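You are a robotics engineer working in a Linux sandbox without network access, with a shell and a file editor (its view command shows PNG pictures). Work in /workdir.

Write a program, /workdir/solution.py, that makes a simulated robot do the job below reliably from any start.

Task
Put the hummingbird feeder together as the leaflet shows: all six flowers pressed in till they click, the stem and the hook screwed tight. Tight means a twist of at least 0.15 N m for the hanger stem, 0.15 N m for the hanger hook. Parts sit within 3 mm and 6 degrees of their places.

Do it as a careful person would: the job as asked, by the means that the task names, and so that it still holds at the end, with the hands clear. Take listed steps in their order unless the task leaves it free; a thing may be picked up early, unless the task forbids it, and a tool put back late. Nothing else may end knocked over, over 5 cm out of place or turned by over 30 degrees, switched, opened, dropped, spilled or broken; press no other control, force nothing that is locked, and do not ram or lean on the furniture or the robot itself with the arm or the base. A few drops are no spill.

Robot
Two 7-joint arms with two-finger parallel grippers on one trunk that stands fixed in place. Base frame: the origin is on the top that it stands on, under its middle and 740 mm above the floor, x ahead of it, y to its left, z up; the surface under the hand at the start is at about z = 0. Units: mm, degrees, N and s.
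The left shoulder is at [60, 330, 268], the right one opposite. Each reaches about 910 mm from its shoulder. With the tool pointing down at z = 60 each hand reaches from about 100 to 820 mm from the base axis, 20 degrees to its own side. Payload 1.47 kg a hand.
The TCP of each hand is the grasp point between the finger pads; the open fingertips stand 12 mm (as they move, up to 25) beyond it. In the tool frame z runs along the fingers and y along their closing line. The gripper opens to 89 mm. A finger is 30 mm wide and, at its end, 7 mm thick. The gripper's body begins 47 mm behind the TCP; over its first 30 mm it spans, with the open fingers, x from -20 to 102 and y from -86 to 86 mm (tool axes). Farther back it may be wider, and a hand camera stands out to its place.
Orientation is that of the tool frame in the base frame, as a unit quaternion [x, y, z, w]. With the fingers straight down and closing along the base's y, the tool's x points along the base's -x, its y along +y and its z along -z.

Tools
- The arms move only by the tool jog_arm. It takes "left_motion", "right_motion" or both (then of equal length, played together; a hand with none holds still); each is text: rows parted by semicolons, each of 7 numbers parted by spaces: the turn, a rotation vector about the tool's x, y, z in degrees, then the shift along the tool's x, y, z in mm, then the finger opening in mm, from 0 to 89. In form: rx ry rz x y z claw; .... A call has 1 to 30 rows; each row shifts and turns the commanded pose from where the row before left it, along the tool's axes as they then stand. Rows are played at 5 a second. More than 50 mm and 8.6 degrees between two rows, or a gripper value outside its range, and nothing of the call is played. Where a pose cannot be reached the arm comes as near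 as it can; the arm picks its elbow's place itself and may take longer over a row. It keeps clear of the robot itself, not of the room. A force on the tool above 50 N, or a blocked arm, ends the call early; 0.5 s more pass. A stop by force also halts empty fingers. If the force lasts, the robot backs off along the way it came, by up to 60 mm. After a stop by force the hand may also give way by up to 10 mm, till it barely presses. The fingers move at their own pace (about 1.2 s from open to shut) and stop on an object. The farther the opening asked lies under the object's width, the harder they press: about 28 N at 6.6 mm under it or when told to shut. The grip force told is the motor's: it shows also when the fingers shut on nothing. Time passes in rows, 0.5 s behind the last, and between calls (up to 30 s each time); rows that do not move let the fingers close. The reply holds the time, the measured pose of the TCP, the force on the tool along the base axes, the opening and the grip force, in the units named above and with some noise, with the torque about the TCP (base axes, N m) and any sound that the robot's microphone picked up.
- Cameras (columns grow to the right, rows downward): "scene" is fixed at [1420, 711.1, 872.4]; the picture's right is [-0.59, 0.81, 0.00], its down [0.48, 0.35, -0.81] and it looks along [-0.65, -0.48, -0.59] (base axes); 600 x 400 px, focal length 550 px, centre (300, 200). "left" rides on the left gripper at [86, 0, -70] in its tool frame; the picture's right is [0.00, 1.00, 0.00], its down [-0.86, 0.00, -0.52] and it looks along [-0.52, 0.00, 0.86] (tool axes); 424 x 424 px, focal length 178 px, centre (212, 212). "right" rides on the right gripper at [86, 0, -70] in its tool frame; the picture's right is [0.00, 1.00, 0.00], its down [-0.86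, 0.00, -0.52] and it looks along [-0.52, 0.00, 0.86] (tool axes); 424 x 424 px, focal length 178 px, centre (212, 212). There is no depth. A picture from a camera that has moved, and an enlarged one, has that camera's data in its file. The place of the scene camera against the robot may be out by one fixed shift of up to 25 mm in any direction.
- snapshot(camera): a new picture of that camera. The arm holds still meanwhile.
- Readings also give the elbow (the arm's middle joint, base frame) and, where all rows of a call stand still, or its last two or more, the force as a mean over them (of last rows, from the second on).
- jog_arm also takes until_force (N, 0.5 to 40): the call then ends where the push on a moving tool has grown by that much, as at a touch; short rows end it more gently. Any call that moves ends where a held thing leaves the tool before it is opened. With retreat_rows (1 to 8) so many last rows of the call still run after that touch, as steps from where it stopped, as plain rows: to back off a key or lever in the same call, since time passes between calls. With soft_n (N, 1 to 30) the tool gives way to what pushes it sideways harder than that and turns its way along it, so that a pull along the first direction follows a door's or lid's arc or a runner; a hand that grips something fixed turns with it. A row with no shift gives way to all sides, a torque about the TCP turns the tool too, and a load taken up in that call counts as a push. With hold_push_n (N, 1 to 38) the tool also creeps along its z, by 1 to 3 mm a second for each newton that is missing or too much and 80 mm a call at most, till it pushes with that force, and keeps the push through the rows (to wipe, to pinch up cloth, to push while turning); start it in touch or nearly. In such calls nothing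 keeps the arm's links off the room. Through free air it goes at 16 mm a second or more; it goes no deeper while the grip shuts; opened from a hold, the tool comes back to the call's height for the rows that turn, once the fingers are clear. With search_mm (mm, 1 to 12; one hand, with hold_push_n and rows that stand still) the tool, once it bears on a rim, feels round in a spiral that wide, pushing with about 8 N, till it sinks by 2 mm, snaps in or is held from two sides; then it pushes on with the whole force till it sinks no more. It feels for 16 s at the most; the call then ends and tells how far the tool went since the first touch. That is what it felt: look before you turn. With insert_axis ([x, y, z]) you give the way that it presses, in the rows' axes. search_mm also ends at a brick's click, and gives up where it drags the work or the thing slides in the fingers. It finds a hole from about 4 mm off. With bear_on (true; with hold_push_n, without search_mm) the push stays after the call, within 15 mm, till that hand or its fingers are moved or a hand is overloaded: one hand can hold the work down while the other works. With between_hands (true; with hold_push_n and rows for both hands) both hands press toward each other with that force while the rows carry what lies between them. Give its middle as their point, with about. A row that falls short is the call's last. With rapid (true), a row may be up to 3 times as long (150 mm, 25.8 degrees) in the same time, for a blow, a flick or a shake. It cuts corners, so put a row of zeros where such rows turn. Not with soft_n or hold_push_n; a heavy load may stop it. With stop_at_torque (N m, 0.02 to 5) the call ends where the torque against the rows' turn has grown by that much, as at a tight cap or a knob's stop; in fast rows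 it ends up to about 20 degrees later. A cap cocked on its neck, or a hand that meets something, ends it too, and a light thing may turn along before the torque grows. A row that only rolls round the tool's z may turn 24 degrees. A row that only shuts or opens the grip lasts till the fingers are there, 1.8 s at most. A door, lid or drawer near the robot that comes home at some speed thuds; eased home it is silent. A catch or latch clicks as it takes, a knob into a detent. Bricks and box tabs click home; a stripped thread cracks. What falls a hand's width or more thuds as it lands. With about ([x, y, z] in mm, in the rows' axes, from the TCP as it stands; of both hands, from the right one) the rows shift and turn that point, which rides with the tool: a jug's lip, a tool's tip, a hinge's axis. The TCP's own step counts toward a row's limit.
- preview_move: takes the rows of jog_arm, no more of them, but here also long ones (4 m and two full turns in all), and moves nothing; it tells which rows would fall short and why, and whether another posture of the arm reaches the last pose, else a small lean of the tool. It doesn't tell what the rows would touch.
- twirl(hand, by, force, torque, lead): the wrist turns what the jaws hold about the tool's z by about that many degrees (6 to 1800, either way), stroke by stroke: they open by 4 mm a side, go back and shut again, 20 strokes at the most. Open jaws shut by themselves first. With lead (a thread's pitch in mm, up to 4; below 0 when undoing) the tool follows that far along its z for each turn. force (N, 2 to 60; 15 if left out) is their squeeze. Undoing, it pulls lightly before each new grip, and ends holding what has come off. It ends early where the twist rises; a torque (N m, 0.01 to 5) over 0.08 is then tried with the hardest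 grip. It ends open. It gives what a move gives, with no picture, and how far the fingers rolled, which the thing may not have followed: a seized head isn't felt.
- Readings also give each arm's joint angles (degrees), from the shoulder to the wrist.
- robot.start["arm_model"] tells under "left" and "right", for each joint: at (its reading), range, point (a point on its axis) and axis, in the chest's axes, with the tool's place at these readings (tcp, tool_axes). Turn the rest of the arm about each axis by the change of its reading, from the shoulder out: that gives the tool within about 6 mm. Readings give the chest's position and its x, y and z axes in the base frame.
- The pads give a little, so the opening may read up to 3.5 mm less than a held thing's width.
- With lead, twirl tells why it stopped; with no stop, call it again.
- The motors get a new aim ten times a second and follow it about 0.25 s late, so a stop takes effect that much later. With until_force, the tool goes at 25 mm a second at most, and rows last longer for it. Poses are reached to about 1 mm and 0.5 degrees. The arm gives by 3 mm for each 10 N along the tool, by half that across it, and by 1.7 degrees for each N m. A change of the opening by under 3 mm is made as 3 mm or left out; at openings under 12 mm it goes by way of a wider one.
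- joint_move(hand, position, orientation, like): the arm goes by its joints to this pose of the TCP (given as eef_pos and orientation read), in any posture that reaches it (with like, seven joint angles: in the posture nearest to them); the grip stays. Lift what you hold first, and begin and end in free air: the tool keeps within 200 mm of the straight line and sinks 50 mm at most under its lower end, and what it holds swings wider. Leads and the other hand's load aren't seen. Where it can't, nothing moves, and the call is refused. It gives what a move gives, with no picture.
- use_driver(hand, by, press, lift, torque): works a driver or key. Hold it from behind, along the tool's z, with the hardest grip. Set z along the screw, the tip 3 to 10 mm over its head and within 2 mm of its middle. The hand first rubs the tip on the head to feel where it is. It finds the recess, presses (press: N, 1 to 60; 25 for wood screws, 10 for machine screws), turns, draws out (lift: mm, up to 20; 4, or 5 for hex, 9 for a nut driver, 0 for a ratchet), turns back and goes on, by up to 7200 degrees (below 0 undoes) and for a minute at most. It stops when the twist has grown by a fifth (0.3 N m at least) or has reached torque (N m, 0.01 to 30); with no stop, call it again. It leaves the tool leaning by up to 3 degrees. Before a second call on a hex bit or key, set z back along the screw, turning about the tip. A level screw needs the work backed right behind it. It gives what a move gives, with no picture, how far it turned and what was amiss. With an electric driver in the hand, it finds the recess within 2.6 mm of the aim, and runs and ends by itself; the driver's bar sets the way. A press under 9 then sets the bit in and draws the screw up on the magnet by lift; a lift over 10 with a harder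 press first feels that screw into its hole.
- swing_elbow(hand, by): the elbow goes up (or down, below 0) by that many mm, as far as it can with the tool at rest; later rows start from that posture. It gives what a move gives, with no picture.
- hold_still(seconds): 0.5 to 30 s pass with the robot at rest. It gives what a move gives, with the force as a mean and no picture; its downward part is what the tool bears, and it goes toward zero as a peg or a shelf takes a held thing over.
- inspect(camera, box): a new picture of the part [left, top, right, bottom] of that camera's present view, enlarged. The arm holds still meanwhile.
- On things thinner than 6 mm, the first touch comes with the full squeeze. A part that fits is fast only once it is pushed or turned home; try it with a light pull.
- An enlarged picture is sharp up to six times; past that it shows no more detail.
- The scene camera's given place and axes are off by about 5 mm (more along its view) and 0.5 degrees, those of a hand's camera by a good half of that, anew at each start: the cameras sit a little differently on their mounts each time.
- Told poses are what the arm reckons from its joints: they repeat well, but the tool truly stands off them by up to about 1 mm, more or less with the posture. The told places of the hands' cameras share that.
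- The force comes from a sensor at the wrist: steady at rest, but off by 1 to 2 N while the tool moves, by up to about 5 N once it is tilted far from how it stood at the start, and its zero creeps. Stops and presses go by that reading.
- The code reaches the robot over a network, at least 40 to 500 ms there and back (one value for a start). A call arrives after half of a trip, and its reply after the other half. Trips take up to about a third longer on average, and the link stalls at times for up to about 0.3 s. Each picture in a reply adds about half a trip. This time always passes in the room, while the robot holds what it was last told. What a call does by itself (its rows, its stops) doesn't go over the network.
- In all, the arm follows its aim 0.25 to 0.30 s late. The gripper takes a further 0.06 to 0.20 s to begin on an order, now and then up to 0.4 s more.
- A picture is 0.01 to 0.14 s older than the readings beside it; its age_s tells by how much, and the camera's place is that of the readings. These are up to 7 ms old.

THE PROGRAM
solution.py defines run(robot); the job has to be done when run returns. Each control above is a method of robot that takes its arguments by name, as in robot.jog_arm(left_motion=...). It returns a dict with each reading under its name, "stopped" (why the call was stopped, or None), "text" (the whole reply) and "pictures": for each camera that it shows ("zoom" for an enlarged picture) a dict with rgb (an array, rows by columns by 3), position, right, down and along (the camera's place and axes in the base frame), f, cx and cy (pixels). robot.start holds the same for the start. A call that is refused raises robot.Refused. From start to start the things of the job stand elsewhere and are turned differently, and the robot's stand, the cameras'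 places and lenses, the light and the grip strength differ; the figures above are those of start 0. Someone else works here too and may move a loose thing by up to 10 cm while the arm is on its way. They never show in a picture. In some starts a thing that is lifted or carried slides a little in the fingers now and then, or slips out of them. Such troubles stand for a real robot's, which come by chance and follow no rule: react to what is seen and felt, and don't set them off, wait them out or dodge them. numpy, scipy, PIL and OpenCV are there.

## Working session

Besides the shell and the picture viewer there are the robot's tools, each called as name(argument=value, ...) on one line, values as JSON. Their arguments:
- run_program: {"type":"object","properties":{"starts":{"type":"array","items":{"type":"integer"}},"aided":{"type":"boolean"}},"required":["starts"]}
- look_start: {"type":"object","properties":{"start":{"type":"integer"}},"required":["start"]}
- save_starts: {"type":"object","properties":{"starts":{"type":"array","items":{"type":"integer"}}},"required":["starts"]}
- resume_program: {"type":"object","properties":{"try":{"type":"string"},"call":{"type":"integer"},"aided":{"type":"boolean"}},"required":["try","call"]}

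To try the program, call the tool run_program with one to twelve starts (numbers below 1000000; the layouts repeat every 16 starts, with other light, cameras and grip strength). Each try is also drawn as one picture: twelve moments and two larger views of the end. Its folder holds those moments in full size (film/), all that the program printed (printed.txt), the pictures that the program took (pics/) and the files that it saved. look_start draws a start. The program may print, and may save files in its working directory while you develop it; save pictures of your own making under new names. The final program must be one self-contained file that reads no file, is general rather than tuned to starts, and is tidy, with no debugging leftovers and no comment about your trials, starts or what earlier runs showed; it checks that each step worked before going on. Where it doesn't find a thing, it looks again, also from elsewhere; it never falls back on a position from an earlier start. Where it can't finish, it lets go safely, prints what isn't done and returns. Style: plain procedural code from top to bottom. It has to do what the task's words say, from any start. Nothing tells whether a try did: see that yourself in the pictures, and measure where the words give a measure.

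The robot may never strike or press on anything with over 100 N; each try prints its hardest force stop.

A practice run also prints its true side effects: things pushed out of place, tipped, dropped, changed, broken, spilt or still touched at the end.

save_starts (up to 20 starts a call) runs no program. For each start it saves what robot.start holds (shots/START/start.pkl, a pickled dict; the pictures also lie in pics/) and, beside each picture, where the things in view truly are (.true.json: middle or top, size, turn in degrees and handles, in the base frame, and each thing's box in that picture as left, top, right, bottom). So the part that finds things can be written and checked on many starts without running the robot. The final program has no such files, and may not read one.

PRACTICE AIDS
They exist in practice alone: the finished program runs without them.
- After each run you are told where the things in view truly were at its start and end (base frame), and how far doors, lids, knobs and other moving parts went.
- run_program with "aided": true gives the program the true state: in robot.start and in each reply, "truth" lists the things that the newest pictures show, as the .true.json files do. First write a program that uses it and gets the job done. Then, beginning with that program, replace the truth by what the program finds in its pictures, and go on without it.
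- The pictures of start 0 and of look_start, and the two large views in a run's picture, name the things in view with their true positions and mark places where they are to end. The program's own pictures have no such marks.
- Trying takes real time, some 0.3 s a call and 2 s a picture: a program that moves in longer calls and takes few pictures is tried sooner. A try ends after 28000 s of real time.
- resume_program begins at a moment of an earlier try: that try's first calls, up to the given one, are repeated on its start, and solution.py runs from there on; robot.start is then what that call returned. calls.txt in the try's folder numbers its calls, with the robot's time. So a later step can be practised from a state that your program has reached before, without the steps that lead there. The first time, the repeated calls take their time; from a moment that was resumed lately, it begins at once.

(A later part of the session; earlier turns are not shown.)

View /workdir/v/a.png

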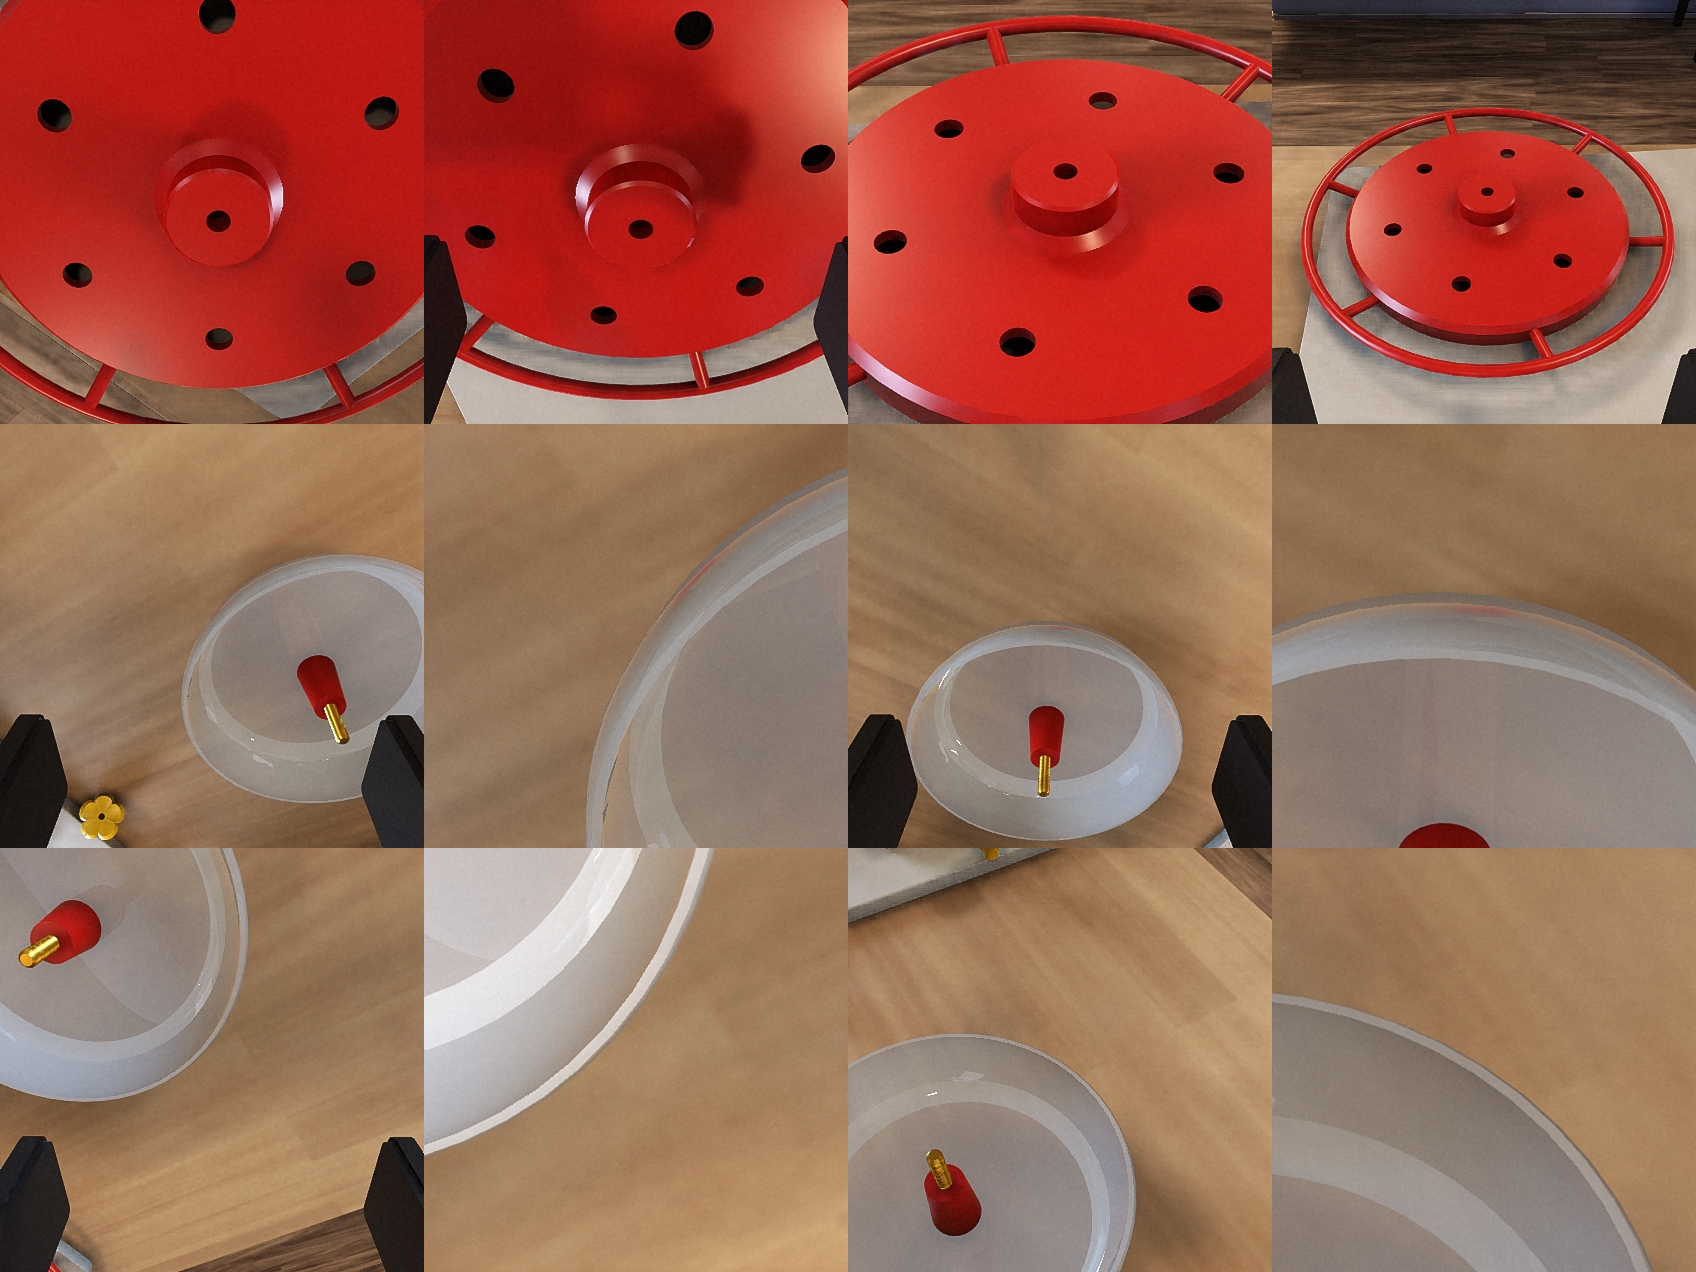

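View /workdir/v/b.png

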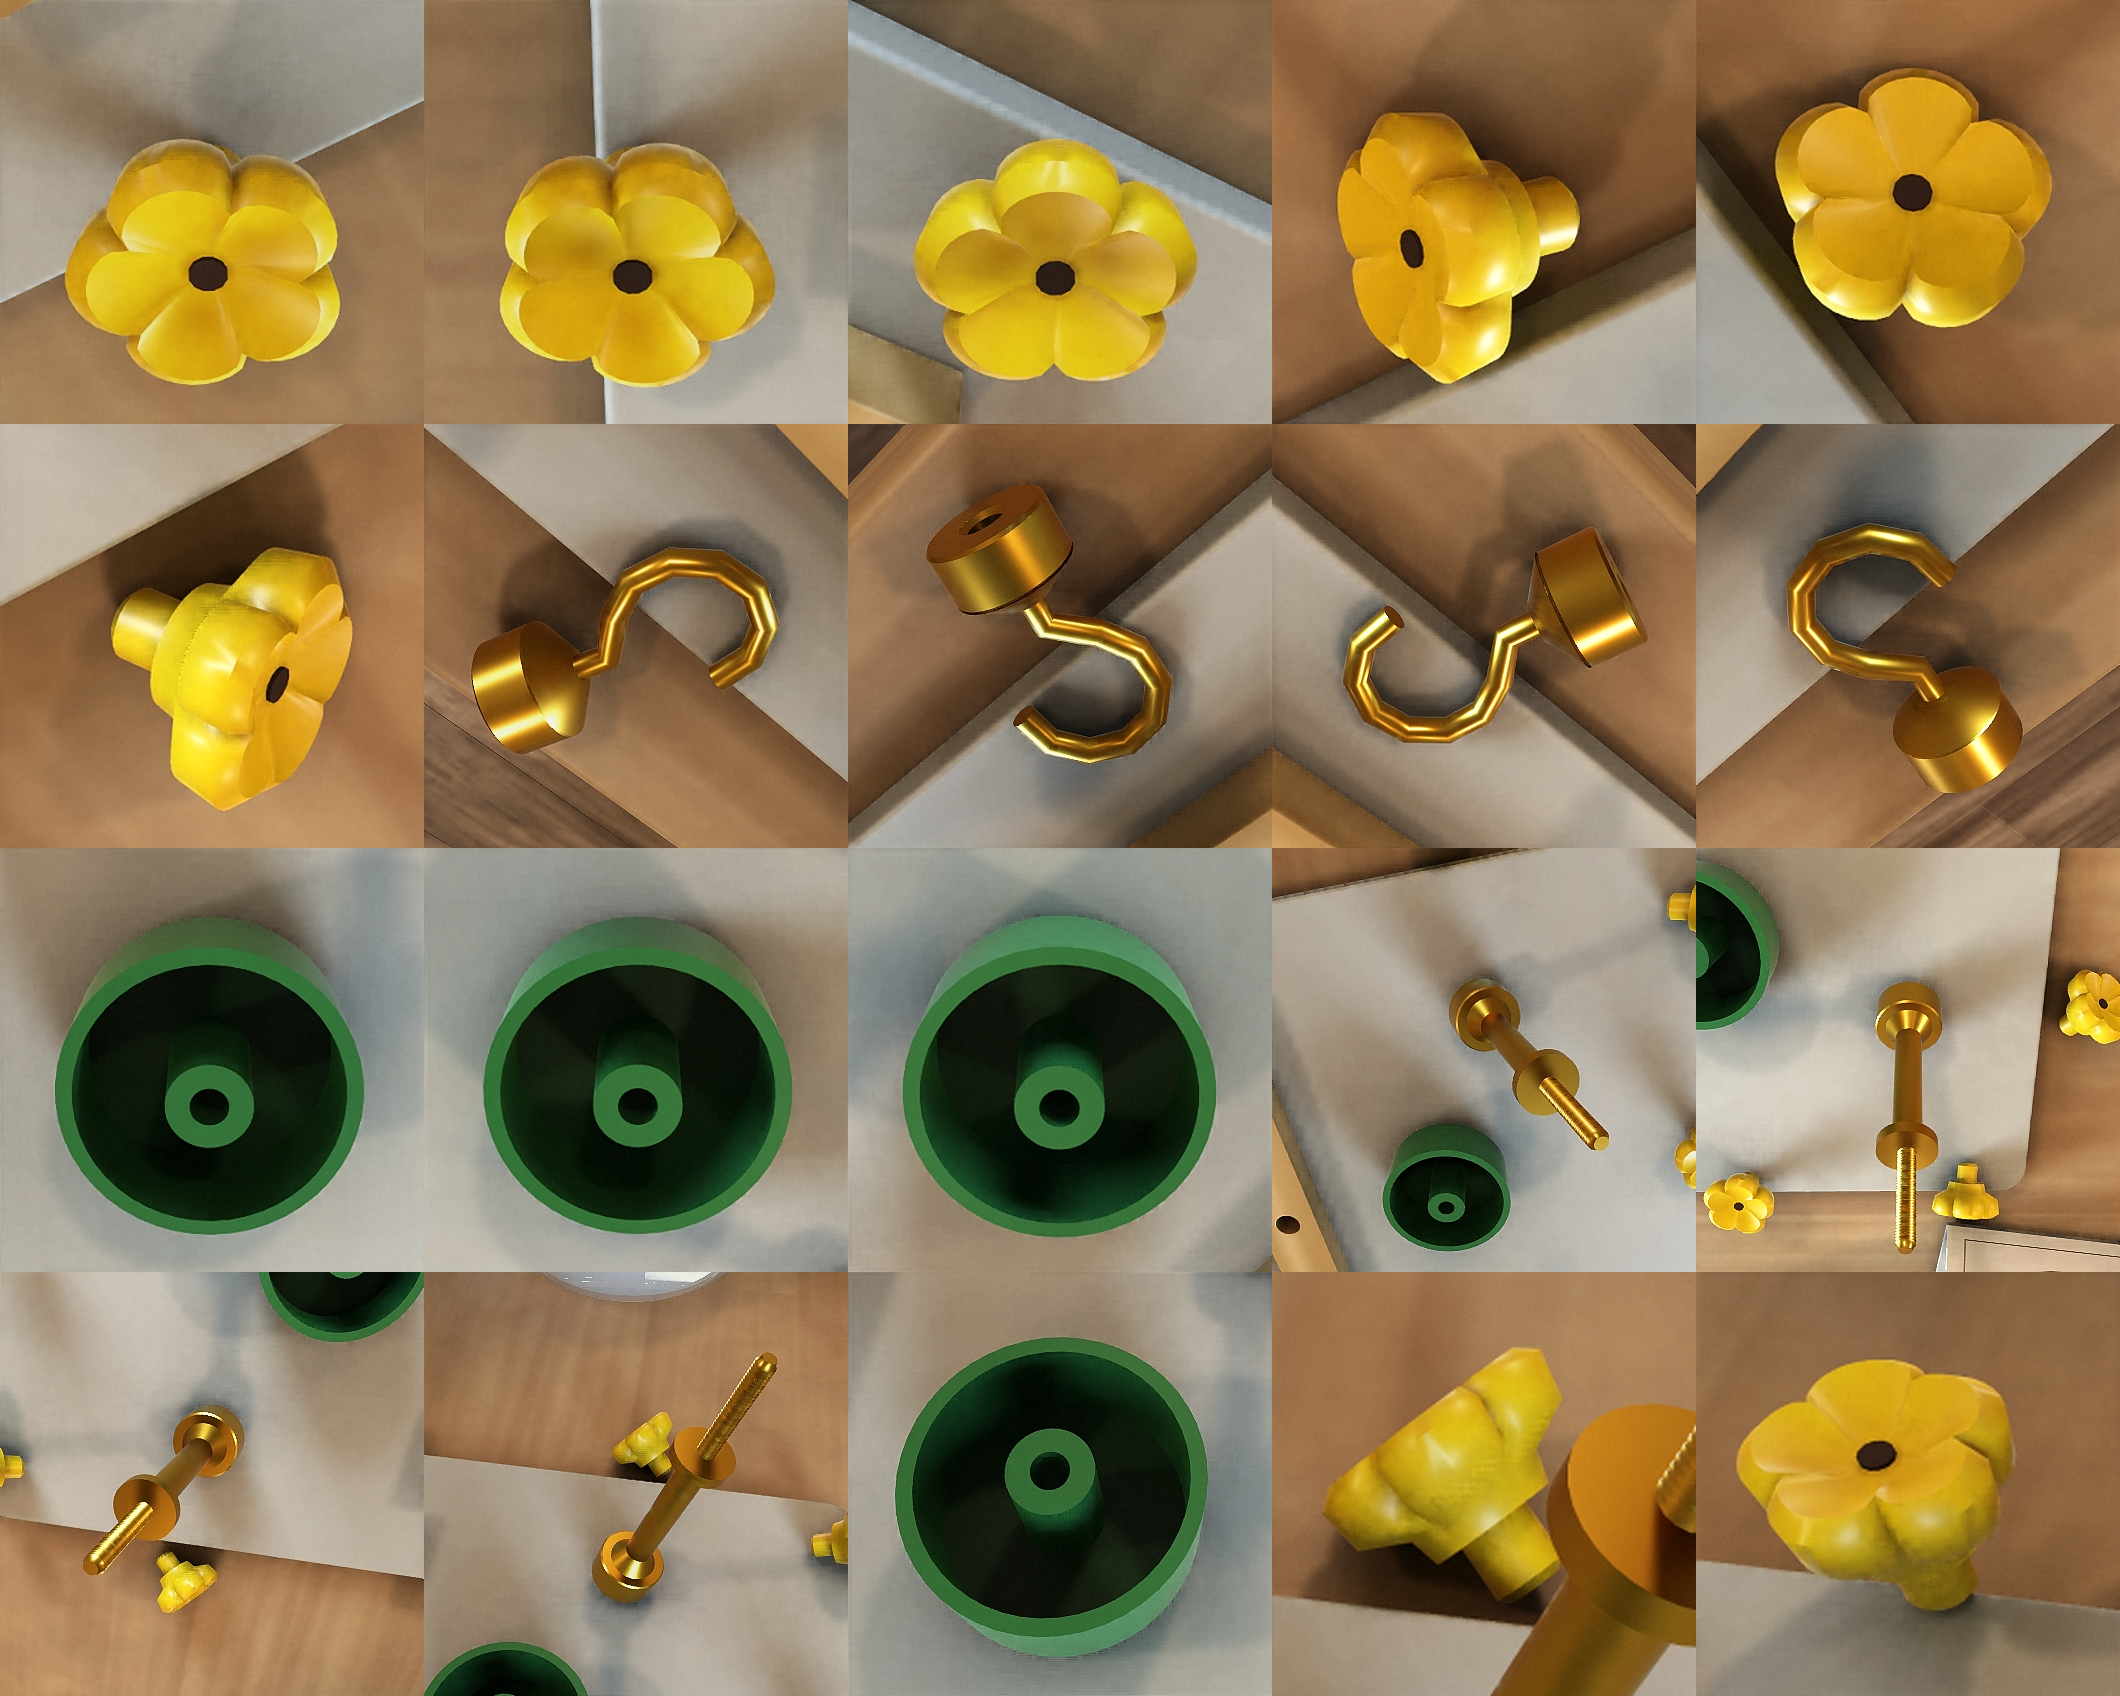

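```bash
cd /workdir; cat > cal1.py <<'E'
import pickle,numpy as np,cv2
from scipy.optimize import least_squares
from scipy.spatial.transform import Rotation as Rot
np.set_printoptions(precision=2,suppress=True,linewidth=200)
log=pickle.load(open('runs/005_start0/log.pkl','rb'))
def proj(pic,P):
    d=np.array(P,float)-pic['position']; z=d@pic['along']
    return np.stack([pic['cx']+pic['f']*(d@pic['right'])/z,pic['cy']+pic['f']*(d@pic['down'])/z],-1)
obs=[]
for tag,h,(p,R),pic in log:
    if tag!='cover': continue
    print(R.T@(pic['position']-p),R.T@pic['along']*100,R.T@pic['right']*100,pic['f'],pic['cx'],pic['cy'])
    r=cv2.GaussianBlur(pic['rgb'][...,0].astype(np.float32),(0,0),0.8)
    bg=cv2.medianBlur(pic['rgb'][...,0].copy(),91).astype(np.float32)
    m=(r<0.72*bg).astype(np.uint8)
    n,lab,st,ce=cv2.connectedComponentsWithStats(m)
    P=[[634+50*np.cos(a),-293+50*np.sin(a),22] for a in np.radians(np.arange(6)*60+46)]+[[634,-293,37]]
    uv=proj(pic,P)
    for k in range(7):
        c=[i for i in range(1,n) if 150<st[i,4]<2500 and np.linalg.norm(ce[i]-uv[k])<30 and st[i,4]>0.68*st[i,2]*st[i,3] and st[i,1]>0 and st[i,0]>0 and st[i,0]+st[i,2]<424]
        if c: obs.append((k,p,R,pic,ce[c[0]],st[c[0],2]*((P[k]-pic['position'])@pic['along'])/pic['f']))
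print(len(obs),[round(o[5],1) for o in obs])
def res(x,sel,half=0.5):
    out=[]
    for k,p,R,pic,c,_ in sel:
        dR=R@Rot.from_rotvec(np.radians(x[3:6])).as_matrix()@R.T
        q=dict(pic,position=pic['position']+R@x[:3],right=dR@pic['right'],down=dR@pic['down'],along=dR@pic['along'])
        a=np.radians(x[8]+60*k)
        P=np.array([x[6]+x[9]*np.cos(a),x[7]+x[9]*np.sin(a),x[10]]) if k<6 else np.array([x[6],x[7],x[11]])
        out+=list((proj(q,P)-c-half)*((P-q['position'])@q['along'])/q['f'])
    return np.array(out+list(x[:3]*0.01))
x0=np.array([0,0,0,0,0,0,634,-293,46,50,22,37.])
for name,sel in [('all',obs),('vert',[o for o in obs if o[2][2,2]<-.99]),('high',[o for o in obs if o[2][2,2]<-.99 and o[1][2]>100]),('low',[o for o in obs if o[1][2]<80])]:
    s=least_squares(res,x0,args=(sel,),loss='soft_l1',f_scale=0.2); print(name,len(sel),s.x,np.sqrt(np.mean(s.fun**2)))
    if name=='all':
        i=0
        for pic in {id(o[3]):o[3] for o in sel}.values():
            rr=np.array([s.fun[2*j:2*j+2] for j,o in enumerate(sel) if o[3] is pic]); print('   ',len(rr),rr.mean(0),rr.std(0))
E
python3 cal1.py
```

```text
[ 87.75   0.09 -69.3 ] [-51.76   0.03  85.56] [  0.17 100.     0.08] 634.6 213.8 265.4
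[ 86.69   1.09 -69.36] [-51.54  -0.01  85.7 ] [ -0.14 100.    -0.07] 629.3 212.0 263.2
[ 86.02   1.54 -69.22] [-51.74   0.04  85.58] [ -0.09 100.    -0.1 ] 634.6 213.8 267.2
[ 85.24   0.86 -69.23] [-51.76   0.03  85.56] [ -0.03 100.    -0.06] 634.6 213.8 265.4
[ 84.77   0.08 -69.24] [-51.82   0.01  85.53] [ -0.09 100.    -0.07] 629.3 213.8 265.0
[ 85.4   -0.85 -69.12] [-51.77  -0.15  85.56] [ -0.09 100.     0.12] 634.6 213.8 267.2
[ 86.32  -1.44 -69.44] [-51.73   0.06  85.57] [  0.01 100.01  -0.06] 634.6 213.8 263.7
[ 85.39  -0.76 -69.12] [-51.82   0.12  85.53] [  0.2  100.    -0.02] 469.0 210.7 163.3
[ 85.54   0.91 -69.33] [-51.82   0.14  85.53] [  0.19 100.    -0.04] 466.1 212.0 159.7
[ 87.21   0.8  -69.27] [-51.53   0.05  85.7 ] [  0.15 100.     0.03] 466.1 214.6 163.6
[ 85.38   1.12 -69.91] [-51.69   0.02  85.6 ] [  0.   100.01  -0.01] 712.4 214.0 276.0
[ 85.13   0.91 -70.57] [-51.55  -0.24  85.69] [ -0.1  100.     0.22] 848.5 214.4 324.0
81 [np.float64(9.9), np.float64(10.3), np.float64(10.1), np.float64(10.2), np.float64(10.0), np.float64(7.3), np.float64(9.9), np.float64(9.8), np.float64(10.0), np.float64(10.2), np.float64(10.1), np.float64(10.3), np.float64(7.3), np.float64(9.9), np.float64(9.7), np.float64(10.0), np.float64(10.2), np.float64(10.1), np.float64(10.1), np.float64(7.2), np.float64(10.1), np.float64(10.3), np.float64(9.8), np.float64(10.1), np.float64(10.1), np.float64(10.0), np.float64(7.2), np.float64(10.1), np.float64(9.9), np.float64(9.8), np.float64(9.9), np.float64(10.1), np.float64(7.2), np.float64(10.1), np.float64(10.2), np.float64(10.2), np.float64(9.8), np.float64(9.7), np.float64(9.9), np.float64(7.2), np.float64(10.2), np.float64(10.1), np.float64(10.1), np.float64(10.2), np.float64(10.0), np.float64(9.6), np.float64(7.2), np.float64(10.3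), np.float64(10.0), np.float64(10.1), np.float64(10.1), np.float64(9.8), np.float64(10.0), np.float64(7.1), np.float64(10.3), np.float64(10.1), np.float64(9.8), np.float64(9.8), np.float64(10.1), np.float64(10.3), np.float64(7.1), np.float64(10.2), np.float64(9.5), np.float64(10.1), np.float64(10.4), np.float64(10.2), np.float64(7.1), np.float64(10.2), np.float64(10.2), np.float64(10.0), np.float64(10.1), np.float64(10.1), np.float64(9.7), np.float64(7.0), np.float64(10.0), np.float64(9.9), np.float64(10.1), np.float64(9.9), np.float64(9.9), np.float64(9.6), np.float64(7.4)]
all 81 [  -1.92   -2.47   -0.75   -0.08   -0.13   -0.71  633.12 -294.08   46.47   54.11   22.48   36.61] 0.11801343180144126
    6 [-0.04  0.1 ] [0.03 0.03]
    7 [ 0.05 -0.04] [0.06 0.05]
    7 [-0.04 -0.11] [0.05 0.02]
    7 [-0.03 -0.02] [0.04 0.02]
    6 [-0.12 -0.11] [0.03 0.03]
    7 [-0.08 -0.01] [0.02 0.03]
    7 [0.05 0.2 ] [0.01 0.02]
    7 [-0.08 -0.04] [0.03 0.02]
    7 [-0.02  0.02] [0.07 0.06]
    6 [0.17 0.09] [0.03 0.04]
    7 [ 0.05 -0.08] [0.11 0.04]
    7 [0.27 0.06] [0.22 0.1 ]
vert 67 [  -1.97   -2.61   -6.39   -0.01   -0.12   -0.92  633.13 -294.1    46.7    54.11   28.14   42.29] 0.08691320190456855
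high 47 [   4.49   -6.06  -21.96    0.02   -0.15   -3.05  633.09 -294.08   48.84   58.31   29.93   45.17] 0.07001325188116864
low 20 [  -7.49   -3.99    4.3     0.01   -0.17   -2.09  633.22 -294.14   47.88   50.59   25.17   38.38] 0.03336174222683439
```

```bash
cd /workdir; python3 - <<'E'
import pickle,numpy as np,cv2
from PIL import Image
log=pickle.load(open('runs/005_start0/log.pkl','rb'))
ims=[]
for i in [15-1,27,30,31,32,38,42,34]:
    a=cv2.GaussianBlur(log[i][3]['rgb'].astype(np.float32),(0,0),1.0)
    s=1-(a.min(2)+2)/(a.max(2)+2)
    ims.append(cv2.applyColorMap((s*255).astype(np.uint8),cv2.COLORMAP_NIPY_SPECTRAL if hasattr(cv2,'COLORMAP_NIPY_SPECTRAL') else cv2.COLORMAP_TURBO)[...,::-1])
M=np.vstack([np.hstack(ims[:4]),np.hstack(ims[4:])])
bar=cv2.applyColorMap(np.tile((np.arange(M.shape[1])*255/M.shape[1]).astype(np.uint8),(20,1)),cv2.COLORMAP_TURBO)[...,::-1].copy()
for k in range(10): bar[:,int(k*M.shape[1]/10)]=255
Image.fromarray(np.vstack([M,bar])).resize((1272,651)).save('v/a.png')
for s in range(16):
    d=pickle.load(open(f'shots/{s}/start.pkl','rb'))
    print(s,[np.median(d['pictures'][h]['rgb'][385:420,120:300].reshape(-1,3),0).astype(int).tolist() for h in ['left','right']],[np.median(d['pictures'][h]['rgb'][20:100,230:260].reshape(-1,3),0).astype(int).tolist() for h in ['left']])
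E
```

```text
0 [[205, 212, 217], [177, 182, 197]] [[189, 156, 117]]
1 [[234, 240, 255], [145, 143, 157]] [[147, 120, 94]]
2 [[232, 247, 255], [212, 219, 233]] [[186, 160, 125]]
3 [[227, 226, 232], [189, 171, 165]] [[215, 175, 125]]
4 [[136, 133, 133], [150, 137, 123]] [[112, 90, 63]]
5 [[198, 198, 196], [230, 202, 180]] [[158, 131, 91]]
6 [[173, 184, 200], [192, 178, 170]] [[65, 53, 45]]
7 [[229, 250, 255], [96, 98, 103]] [[177, 165, 134]]
8 [[171, 172, 179], [183, 168, 161]] [[125, 108, 83]]
9 [[223, 229, 243], [198, 185, 183]] [[181, 156, 121]]
10 [[215, 224, 235], [214, 211, 218]] [[172, 148, 113]]
11 [[205, 202, 203], [190, 196, 196]] [[180, 142, 100]]
12 [[225, 243, 255], [238, 237, 243]] [[142, 128, 105]]
13 [[173, 165, 160], [151, 138, 121]] [[126, 98, 66]]
14 [[242, 223, 216], [209, 181, 162]] [[194, 146, 100]]
15 [[193, 210, 224], [172, 179, 181]] [[151, 130, 100]]
```

View /workdir/v/a.png

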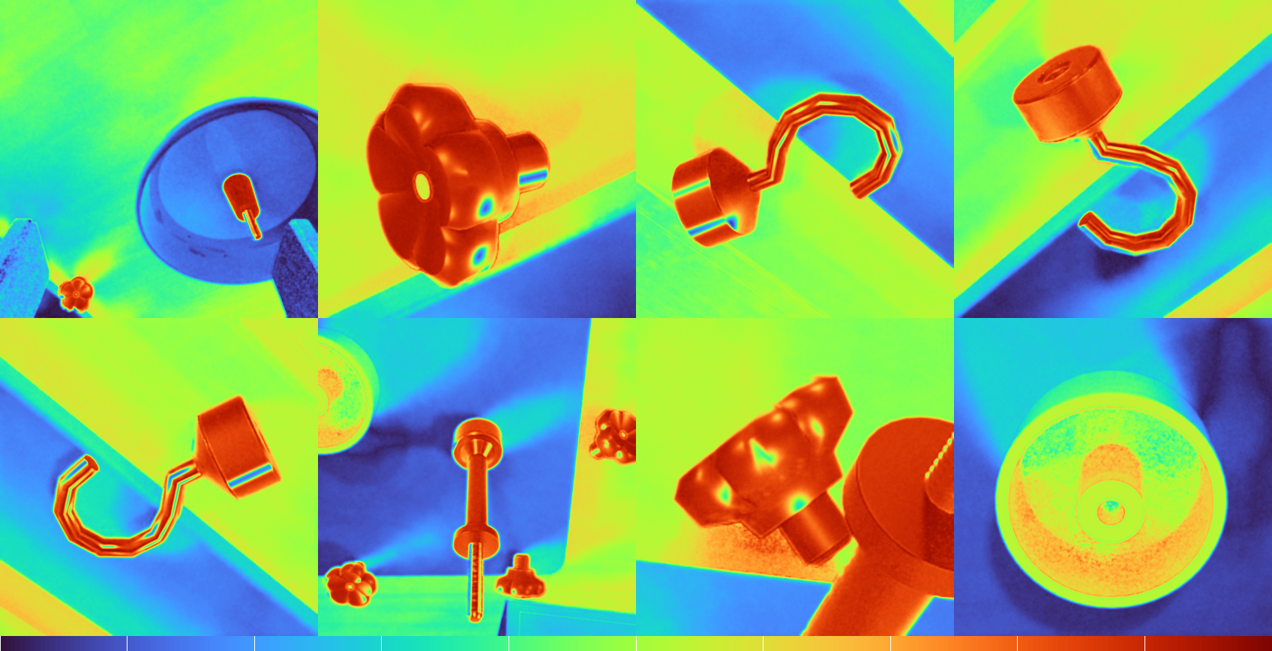

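```bash
cd /workdir; cat > shp.py <<'E'
import pickle,numpy as np,cv2,sys
from PIL import Image
from scipy.optimize import least_squares
from scipy.spatial.transform import Rotation as Rot
from scipy import ndimage as ndi
np.set_printoptions(precision=2,suppress=True,linewidth=200)
log=pickle.load(open('runs/005_start0/log.pkl','rb'))
def lathe(r,z,prof):
    P=np.array([(0,prof[0][1])]+list(prof)+[(0,prof[-1][1])],float)
    best=np.full(r.shape,1e9); ins=np.zeros(r.shape,bool)
    for (a,b),(c,d) in zip(P[:-1],P[1:]):
        t=np.clip(((r-a)*(c-a)+(z-b)*(d-b))/((c-a)**2+(d-b)**2+1e-9),0,1)
        best=np.minimum(best,(r-a-t*(c-a))**2+(z-b-t*(d-b))**2)
        if d!=b: ins^=((b<=z)!=(d<=z))&(r<a+(z-b)*(c-a)/(d-b))
    return np.where(ins,-1,1)*np.sqrt(best)
def flower(X,s):
    r=np.hypot(X[...,0],X[...,1]);z=X[...,2]
    a=(np.arctan2(X[...,1],X[...,0])+np.pi/5)%(2*np.pi/5)-np.pi/5
    core=lathe(r,z,[(s[0]-s[1],0),(s[0],s[1]),(s[0],s[2]),(s[3],s[2]),(s[4],s[5]),(s[4],20)])
    pet=lathe(np.hypot(r*np.cos(a)-s[6],r*np.sin(a)),z,[(s[7],s[8]),(s[9],s[10]),(s[11],s[12]),(s[13],s[14])])
    return np.minimum(core,pet)
def hook(X,s):
    r=np.hypot(X[...,0],X[...,1]);z=X[...,2]
    d=lathe(r,z,[(s[0]-.7,0),(s[0],.7),(s[0],s[1]-.7),(s[0]-.7,s[1]),(s[2],s[3])])
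    an=np.radians(np.linspace(s[7],s[8],10))
    W=np.array([(0,s[3]-2),(0,s[4])]+[(s[10]+s[6]*np.sin(a),s[5]-s[6]*np.cos(a)) for a in an])
    x=X[...,0];best=np.full(r.shape,1e9)
    for (a,b),(c,e) in zip(W[:-1],W[1:]):
        t=np.clip(((x-a)*(c-a)+(z-b)*(e-b))/((c-a)**2+(e-b)**2),0,1)
        best=np.minimum(best,(x-a-t*(c-a))**2+(z-b-t*(e-b))**2)
    return np.minimum(d,np.sqrt(best+X[...,1]**2)-s[9])
def moat(X,s): return lathe(np.hypot(X[...,0],X[...,1]),X[...,2],[(s[0],0),(s[1],s[2])])
def stem(X,s): return lathe(np.hypot(X[...,0],X[...,1]),X[...,2],[(s[0]-.8,0),(s[0],.8),(s[0],s[1]-.8),(s[0]-.8,s[1]),(9,s[1]),(s[2],s[1]+5),(s[2],s[3]),(s[4],s[3]),(s[4],s[5]),(s[6],s[5]),(s[6],s[7]-1.2),(s[6]-1,s[7])])
def post(X,s): return lathe(np.hypot(X[...,0],X[...,1]),X[...,2],[(s[0],s[1]),(s[2],s[3]),(s[4],s[3]),(s[4],s[5]-1.2),(s[4]-1,s[5])])
def cam(i,x):
    _,h,(p,R),pic=log[i]
    dR=R@Rot.from_rotvec(np.radians(x[3:6])).as_matrix()@R.T
    return dict(pic,position=p+R@(np.array([86,0,-70])+x[:3]),right=dR@pic['right'],down=dR@pic['down'],along=dR@pic['along'])
def proj(pic,P):
    d=np.array(P,float)-pic['position']; z=d@pic['along']
    return np.stack([pic['cx']+pic['f']*(d@pic['right'])/z,pic['cy']+pic['f']*(d@pic['down'])/z],-1)
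def rays(pic,uv):
    d=pic['along']+np.outer((uv[:,0]-pic['cx'])/pic['f'],pic['right'])+np.outer((uv[:,1]-pic['cy'])/pic['f'],pic['down'])
    return d/np.linalg.norm(d,axis=1)[:,None]
def contour(i,P,green=False,n=150):
    pic=cam(i,np.zeros(6)); a=cv2.GaussianBlur(pic['rgb'].astype(np.float32),(0,0),0.8)
    m=((a[...,1]>1.15*a[...,0])&(a[...,1]>a[...,2])) if green else (1-(a.min(2)+2)/(a.max(2)+2)>0.76)&((a[...,1]>95)|('flower' not in log[i][0] and 'tipped' not in log[i][0]))
    m=cv2.morphologyEx(m.astype(np.uint8),cv2.MORPH_CLOSE,np.ones((7,7),np.uint8)); m=ndi.binary_fill_holes(m)
    lab,k=ndi.label(m); u=proj(pic,P); d,idx=ndi.distance_transform_edt(~m,return_indices=True); v=idx[:,int(u[1]),int(u[0])]
    m=lab==lab[v[0],v[1]]
    e=np.vstack([np.argwhere(m[:,1:]!=m[:,:-1])+[.5,1],np.argwhere(m[1:]!=m[:-1])+[1,.5]])[:,::-1]
    return e[np.random.RandomState(0).permutation(len(e))[:n]]
def gap(fn,s,pic,uv,p,R,c,rad):
    o=(pic['position']-p)@R; d=rays(pic,uv)@R
    t=((c-o)@d.T)[:,None]+np.arange(-rad,rad,1.5)
    for w in (1.5,0.3,0):
        v=fn(o+t[...,None]*d[:,None],s)
        if w: t=t[np.arange(len(t)),v.argmin(1)][:,None]+np.linspace(-w,w,9)
    return v.min(1)
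def eul(yaw,tilt,spin): return Rot.from_euler('ZYZ',[yaw,tilt,spin],degrees=True).as_matrix()
def draw(fn,s,pic,p,R,c,rad,uv):
    g=np.stack(np.meshgrid(np.arange(0,424,3.)+1.5,np.arange(0,424,3.)+1.5),-1); v=gap(fn,s,pic,g.reshape(-1,2),p,R,c,rad).reshape(g.shape[:2])
    v=cv2.resize(v,(426,426))[:424,:424]<0; im=pic['rgb'].copy(); im[v^ndi.binary_erosion(v)]=(0,0,255)
    for q in uv.astype(int): im[min(q[1],423),min(q[0],423)]=(255,0,255)
    return im
def job(fn,s0,objs,c,rad,cx,freecam=False,green=False,prior=0.05):
    # objs: (ids, centre, R)
    c=np.array(c,float); U={i:contour(i,P,green) for ids,P,_ in objs for i in ids}
    def un(x):
        for k,(ids,P,R0) in enumerate(objs):
            y=x[6+len(s0)+6*k:][:6]; R=R0@Rot.from_rotvec(np.radians(y[3:])).as_matrix(); yield ids,np.array(P)+y[:3]-R@c,R
    def res(x):
        s=s0+x[6:6+len(s0)]
        return np.concatenate([gap(fn,s,cam(i,cx+x[:6]),U[i],p,R,c,rad) for ids,p,R in un(x) for i in ids]+[x[:6]*(np.array([.03,.03,.1,.3,.3,.3]) if freecam else 100),x[6:6+len(s0)]*prior,x[6+len(s0):]*.002])
    x=np.zeros(6+len(s0)+6*len(objs))
    for fs in (1,0.15): r=least_squares(lambda y:res(y-10),x+10,loss='cauchy',f_scale=fs,diff_step=1e-3,max_nfev=20); x=r.x-10
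    s=s0+x[6:6+len(s0)]
    print(fn.__name__,'cam',cx+x[:6],'shape',s,'med',np.median(abs(r.fun)))
    ims=[]
    for ids,p,R in un(x):
        print('   foot',p,'mid',p+R@c,'axis',R[:,2],'tilt %.1f'%np.degrees(np.arccos(R[2,2])),'x',R[:,0])
        ims+=[draw(fn,s,cam(i,cx+x[:6]),p,R,c,rad,U[i]) for i in ids]
    return cx+x[:6],s,ims
def bestR(fn,s,ids,P,Rs,c,rad,cx):
    c=np.array(c,float);U={i:contour(i,P,n=60) for i in ids}
    return min(Rs,key=lambda R:sum(np.minimum(abs(gap(fn,s,cam(i,cx),U[i],P-R@c,R,c,rad)),3).sum() for i in ids))
if __name__=='__main__':
    cx=np.zeros(6)
    s=np.array([4.6,.8,8,8,9,13,7.5,4,13,6.5,16,7.3,19,5,23.])
    objs=[]
    for ids,P,Rs in [([24,25,26],[569,440,21.5],[eul(0,0,k) for k in range(0,72,12)]),([43],[600,166,21.5],[eul(0,0,k) for k in range(0,72,12)]),([27,28,29,42],[446,147,9],[eul(y,58,k) for y in range(0,360,20) for k in range(0,72,18)])]:
        objs.append((ids,np.array(P),bestR(flower,s,ids,np.array(P),Rs,[0,0,11.5],20,cx)))
    cx,s,ims=job(flower,s,objs,[0,0,11.5],20,cx,True)
    s=np.array([11,12,2.5,17,22,38.5,13.5,50,290,2,0.]);ids=[30,31,32,33];P=np.array([690,279,12])
    R=bestR(hook,s,ids,P,[eul(y,87,k) for y in range(0,360,10) for k in (90,270)],[0,0,27],33,cx)
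    _,s,i2=job(hook,s,[(ids,P,R)],[0,0,27],33,cx); ims+=i2
    _,s,i2=job(moat,np.array([27,28,30.]),[([34,35,36,41],np.array([480,296,25]),np.eye(3))],[0,0,15],35,cx,green=True); ims+=i2[-1:]
    _,s,i2=job(stem,np.array([13,12,5,70,12,74,3,110.]),[([37,38,39,40],np.array([436,220,67]),np.eye(3))],[0,0,55],60,cx); ims+=i2[-2:]
    _,s,i2=job(post,np.array([11,3,8,40,3,60.]),[([14,16,20,22],np.array([479,-37,30]),np.eye(3))],[0,0,30],35,np.array([-1.7,-2.4,0,-.08,-.13,-.7])); ims+=i2[-1:]
    Image.fromarray(np.vstack([np.hstack(ims[k:k+4]) for k in range(0,16,4)])).save('v/a.png')
E
time python3 shp.py
```

```text
flower cam [-11.84  -7.07  35.34  -0.52  -0.18  -5.69] shape [  3.1    2.31   8.29   8.02 -12.4    7.77   7.6    6.27  11.86  13.72  21.78   6.18  11.8   24.07  11.83] med 0.008139634586146758
   foot [566.59 432.27   6.41] mid [567.77 435.52  17.38] axis [0.1  0.28 0.95] tilt 17.5 x [ 0.99 -0.08 -0.08]
   foot [587.49 182.63  -1.28] mid [584.65 182.88   9.86] axis [-0.25  0.02  0.97] tilt 14.3 x [0.83 0.52 0.2 ]
   foot [439.08 146.85  -3.39] mid [448.6  143.59   2.17] axis [ 0.83 -0.28  0.48] tilt 61.1 x [ 0.5   0.76 -0.41]
hook cam [-11.84  -7.07  35.34  -0.52  -0.18  -5.69] shape [ 11.17  38.32  11.59  -0.76  20.81  35.56  14.44  84.08 310.08   1.58   4.35] med 0.2257008114020298
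   foot [664.26 287.08   3.2 ] mid [687.85 274.48   6.97] axis [ 0.87 -0.47  0.14] tilt 82.0 x [ 0.48  0.79 -0.38]
moat cam [-11.84  -7.07  35.34  -1.11  -1.92  -3.69] shape [18.53 22.   27.61] med 0.15018585453116273
   foot [479.75 295.57  22.88] mid [479.93 295.67  37.88] axis [0.01 0.01 1.  ] tilt 0.8 x [ 0.51 -0.86 -0.  ]
stem cam [-11.84  -7.07  35.34  -0.52  -0.12  -5.69] shape [ 14.92   0.     0.16  74.68  48.67  74.71   0.57 110.  ] med 0.009274452578786452
   foot [445.87 219.46  18.63] mid [439.71 220.32  73.28] axis [-0.11  0.02  0.99] tilt 6.5 x [ 0.99 -0.11  0.11]
post cam [-1.7 -2.4 -0.   0.  -0.2 -0.7] shape [10.22  3.56  7.5  35.42  2.28 59.7 ] med 0.1734545046053621
   foot [478.96 -37.84   0.18] mid [478.82 -37.82  30.18] axis [-0.  0.  1.] tilt 0.3 x [1.   0.02 0.  ]
real	0m54.531s
user	0m58.568s
sys	0m0.862s
```

View /workdir/v/a.png

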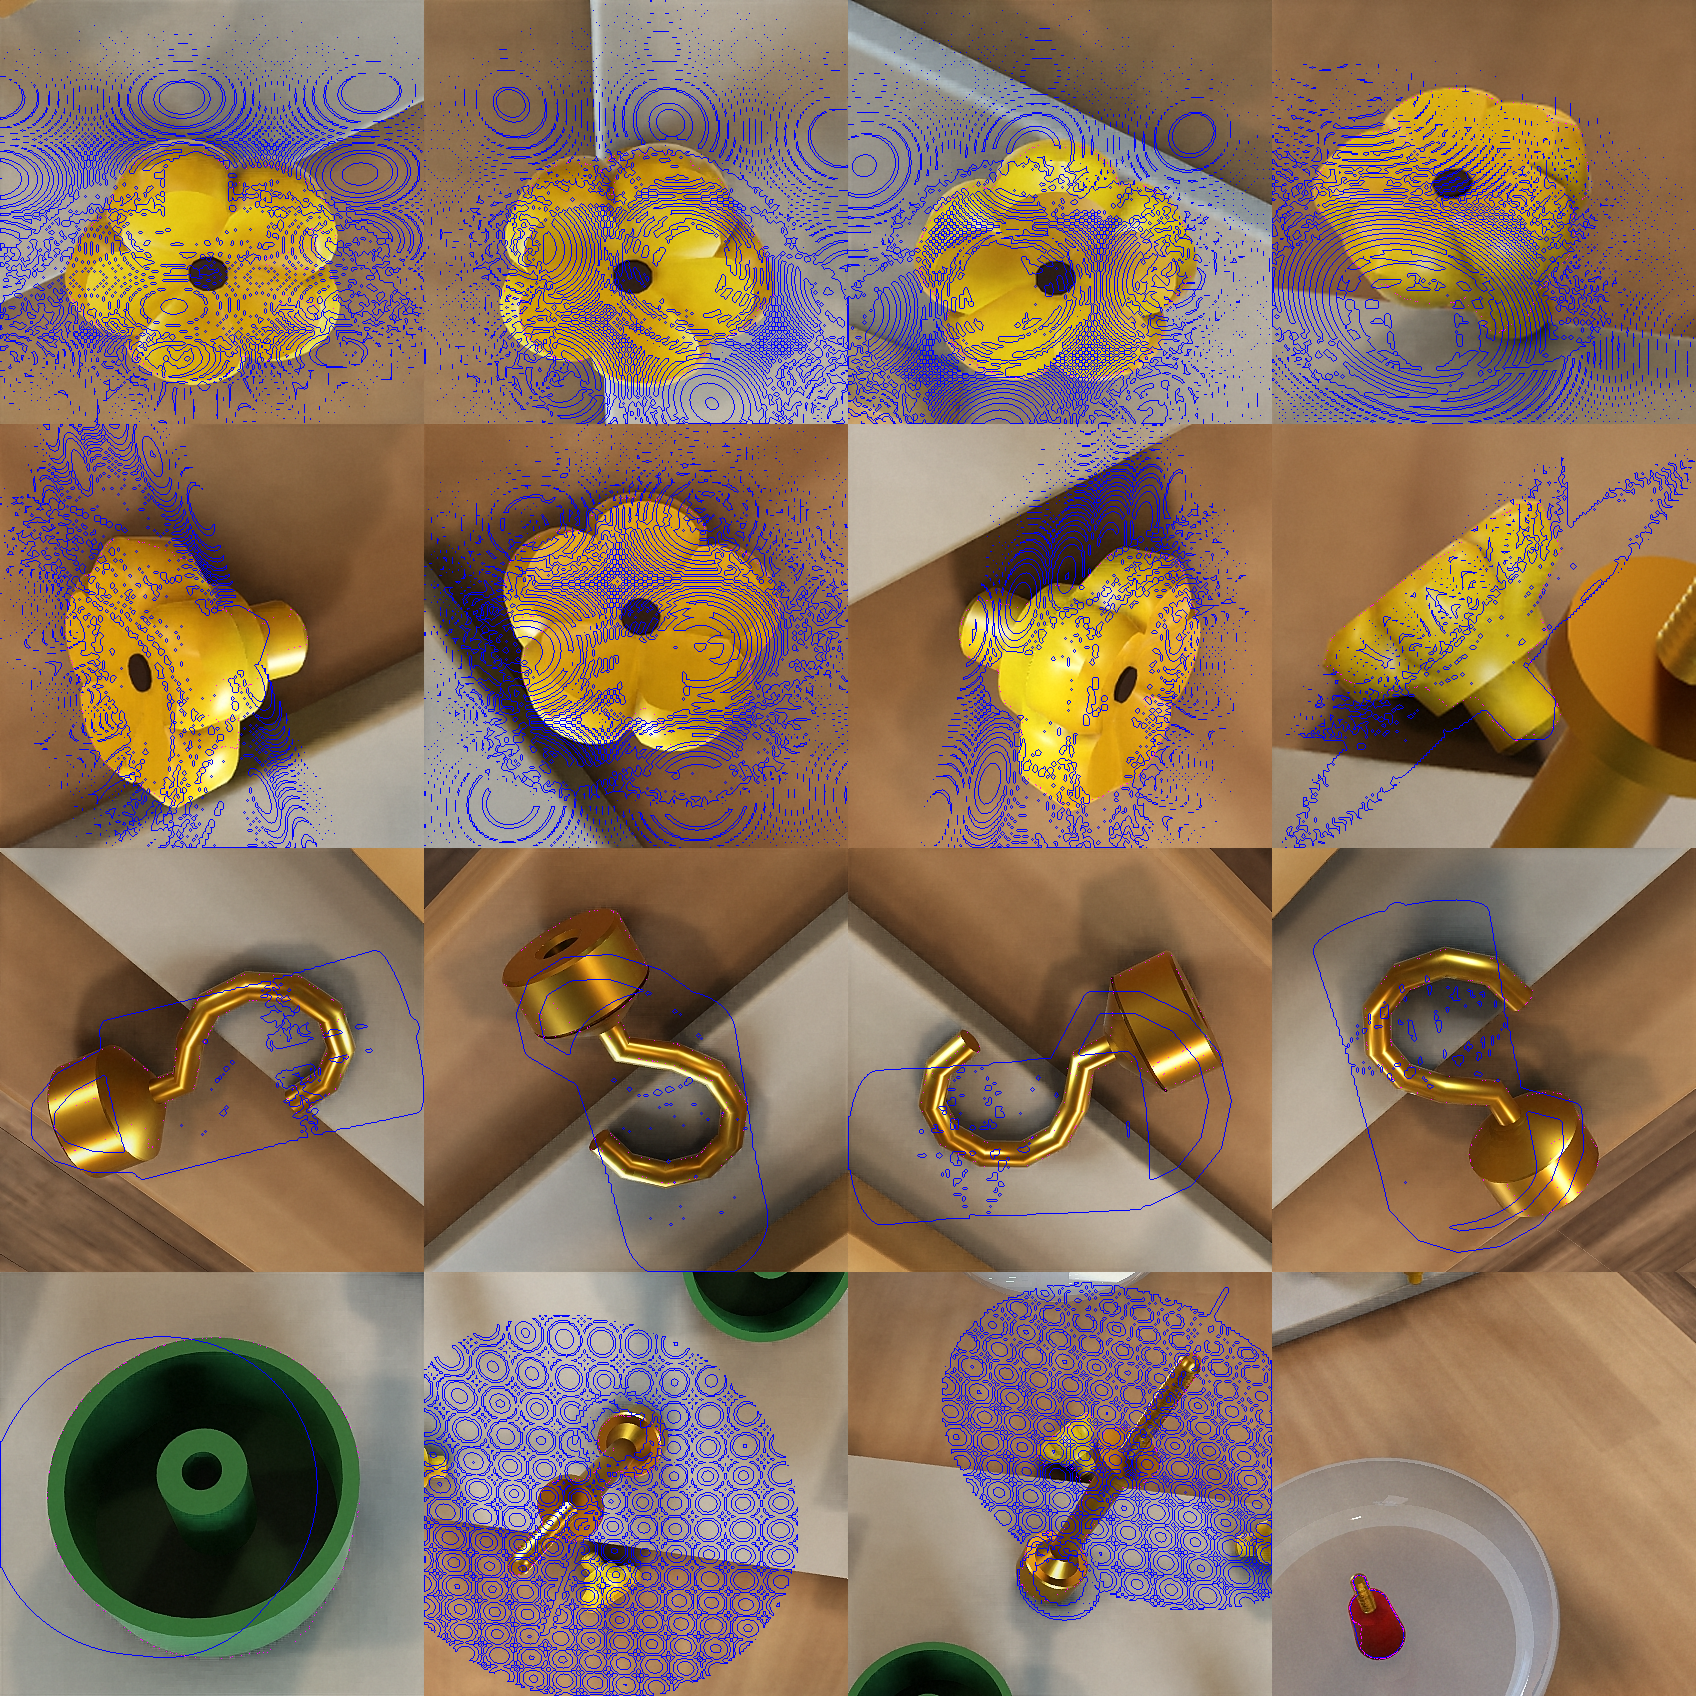

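```bash
cd /workdir; python3 - <<'E'
import re
s=open('shp.py').read()
s=s.replace("""    for fs in (1,0.15): r=least_squares(lambda y:res(y-10),x+10,loss='cauchy',f_scale=fs,diff_step=1e-3,max_nfev=20); x=r.x-10
""","""    for it in range(24):
        f=res(x); fs=max(.12,1.5*.8**it); w=1/(1+(f/fs)**2); w[-len(x):]=1
        J=np.column_stack([(res(x+e*.02)-f)/.02 if (k>=6 or freecam) and (it>5 or not 6<=k<6+len(s0)) else 0*f for k,e in enumerate(np.eye(len(x)))])
        damp=np.r_[np.ones(6+len(s0))*.3,np.tile([.1,.1,.1,.01,.01,.01],len(objs))]
        x=x-np.linalg.solve(J.T@(J*w[:,None])+np.diag(damp),J.T@(w*f))
""").replace("r.fun","f").replace("prior=0.05","prior=0.15")
s=s.replace("    cx=np.zeros(6)\n","""    ob=[]
    for k,ids in enumerate([[24,25,26],[27,28,29],[43]]):
        for i in ids:
            a=log[i][3]['rgb']; y=(a[...,1]>110)&(a[...,2]<70); m=ndi.binary_fill_holes(y)&(a[...,1]<100); m=ndi.binary_opening(m,iterations=3); ob.append((k,i,np.argwhere(m).mean(0)[::-1]+.5))
    def rr(x): return np.concatenate([(proj(cam(i,x[:6]),x[6+3*k:9+3*k])-u)*.14 for k,i,u in ob]+[x[:3]*.02,x[3:6]*.3,[x[8]-33,x[14]-33]])
    r=least_squares(rr,np.r_[np.zeros(6),569,440,33,455,144,15,600,166,33]); print(r.x,r.fun); cx=r.x[:6]
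""").replace("20,cx,True)","20,cx)").replace("np.vstack([np.hstack(ims[k:k+4]) for k in range(0,16,4)])).save","np.vstack([np.hstack(ims[k:k+4]) for k in range(0,16,4)])).resize((1400,1400)).save")
open('shp.py','w').write(s)
E
time python3 shp.py
```

```text
[  1.61   1.44   0.02   0.3    0.01  -0.02 568.98 439.89  33.   452.52 142.13  16.73 598.38 171.23  33.  ] [ 0.09  0.05  0.02 -0.11 -0.05  0.06 -0.05  0.05  0.05 -0.03 -0.07 -0.02 -0.   -0.    0.03  0.03  0.    0.09  0.   -0.01  0.   -0.  ]
flower cam [ 1.61  1.44  0.02  0.3   0.01 -0.02] shape [ 4.53  1.28  8.45  7.84  7.84 13.08  7.73  3.05 12.91  7.01 16.42  8.1  20.47  6.2  23.34] med 0.21292055133191934
   foot [568.95 439.75  12.17] mid [569.03 439.87  23.67] axis [0.01 0.01 1.  ] tilt 0.7 x [ 0.68  0.73 -0.01]
   foot [600.34 169.36  10.64] mid [599.89 169.55  22.13] axis [-0.04  0.02  1.  ] tilt 2.5 x [0.98 0.17 0.04]
   foot [438.45 152.45   5.04] mid [446.18 146.75  11.37] axis [ 0.67 -0.5   0.55] tilt 56.6 x [ 0.45 -0.32 -0.84]
hook cam [ 1.61  1.44  0.02  0.3   0.01 -0.02] shape [ 10.6   10.95   2.04  16.2   21.13  37.66  12.81  49.56 290.51   2.05   0.22] med 0.25786882582928206
   foot [715.44 270.75  11.89] mid [689.74 278.78  13.79] axis [-0.95  0.3   0.07] tilt 86.0 x [-0.3  -0.95  0.03]
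moat cam [ 1.61  1.44  0.02  0.3   0.01 -0.02] shape [25.58 28.17 29.9 ] med 0.43737133667627703
   foot [479.22 296.12  10.23] mid [479.78 295.95  25.22] axis [ 0.04 -0.01  1.  ] tilt 2.2 x [ 1.   -0.02 -0.04]
stem cam [ 1.61  1.44  0.02  0.3   0.01 -0.02] shape [ 12.25  13.14   4.02  72.59  15.91  72.62   1.94 112.85] med 0.42945085651369985
   foot [449.46 220.01  14.56] mid [437.25 219.68  68.19] axis [-0.22 -0.01  0.98] tilt 12.8 x [ 0.97 -0.08  0.22]
post cam [-1.7  -2.4   0.   -0.08 -0.13 -0.7 ] shape [10.13  4.2   7.37 38.3   2.48 61.37] med 0.5156639641347049
   foot [479.33 -37.05  -2.18] mid [479.12 -37.38  27.82] axis [-0.01 -0.01  1.  ] tilt 0.8 x [1.   0.02 0.01]
real	0m31.910s
user	0m30.124s
sys	0m0.739s
```

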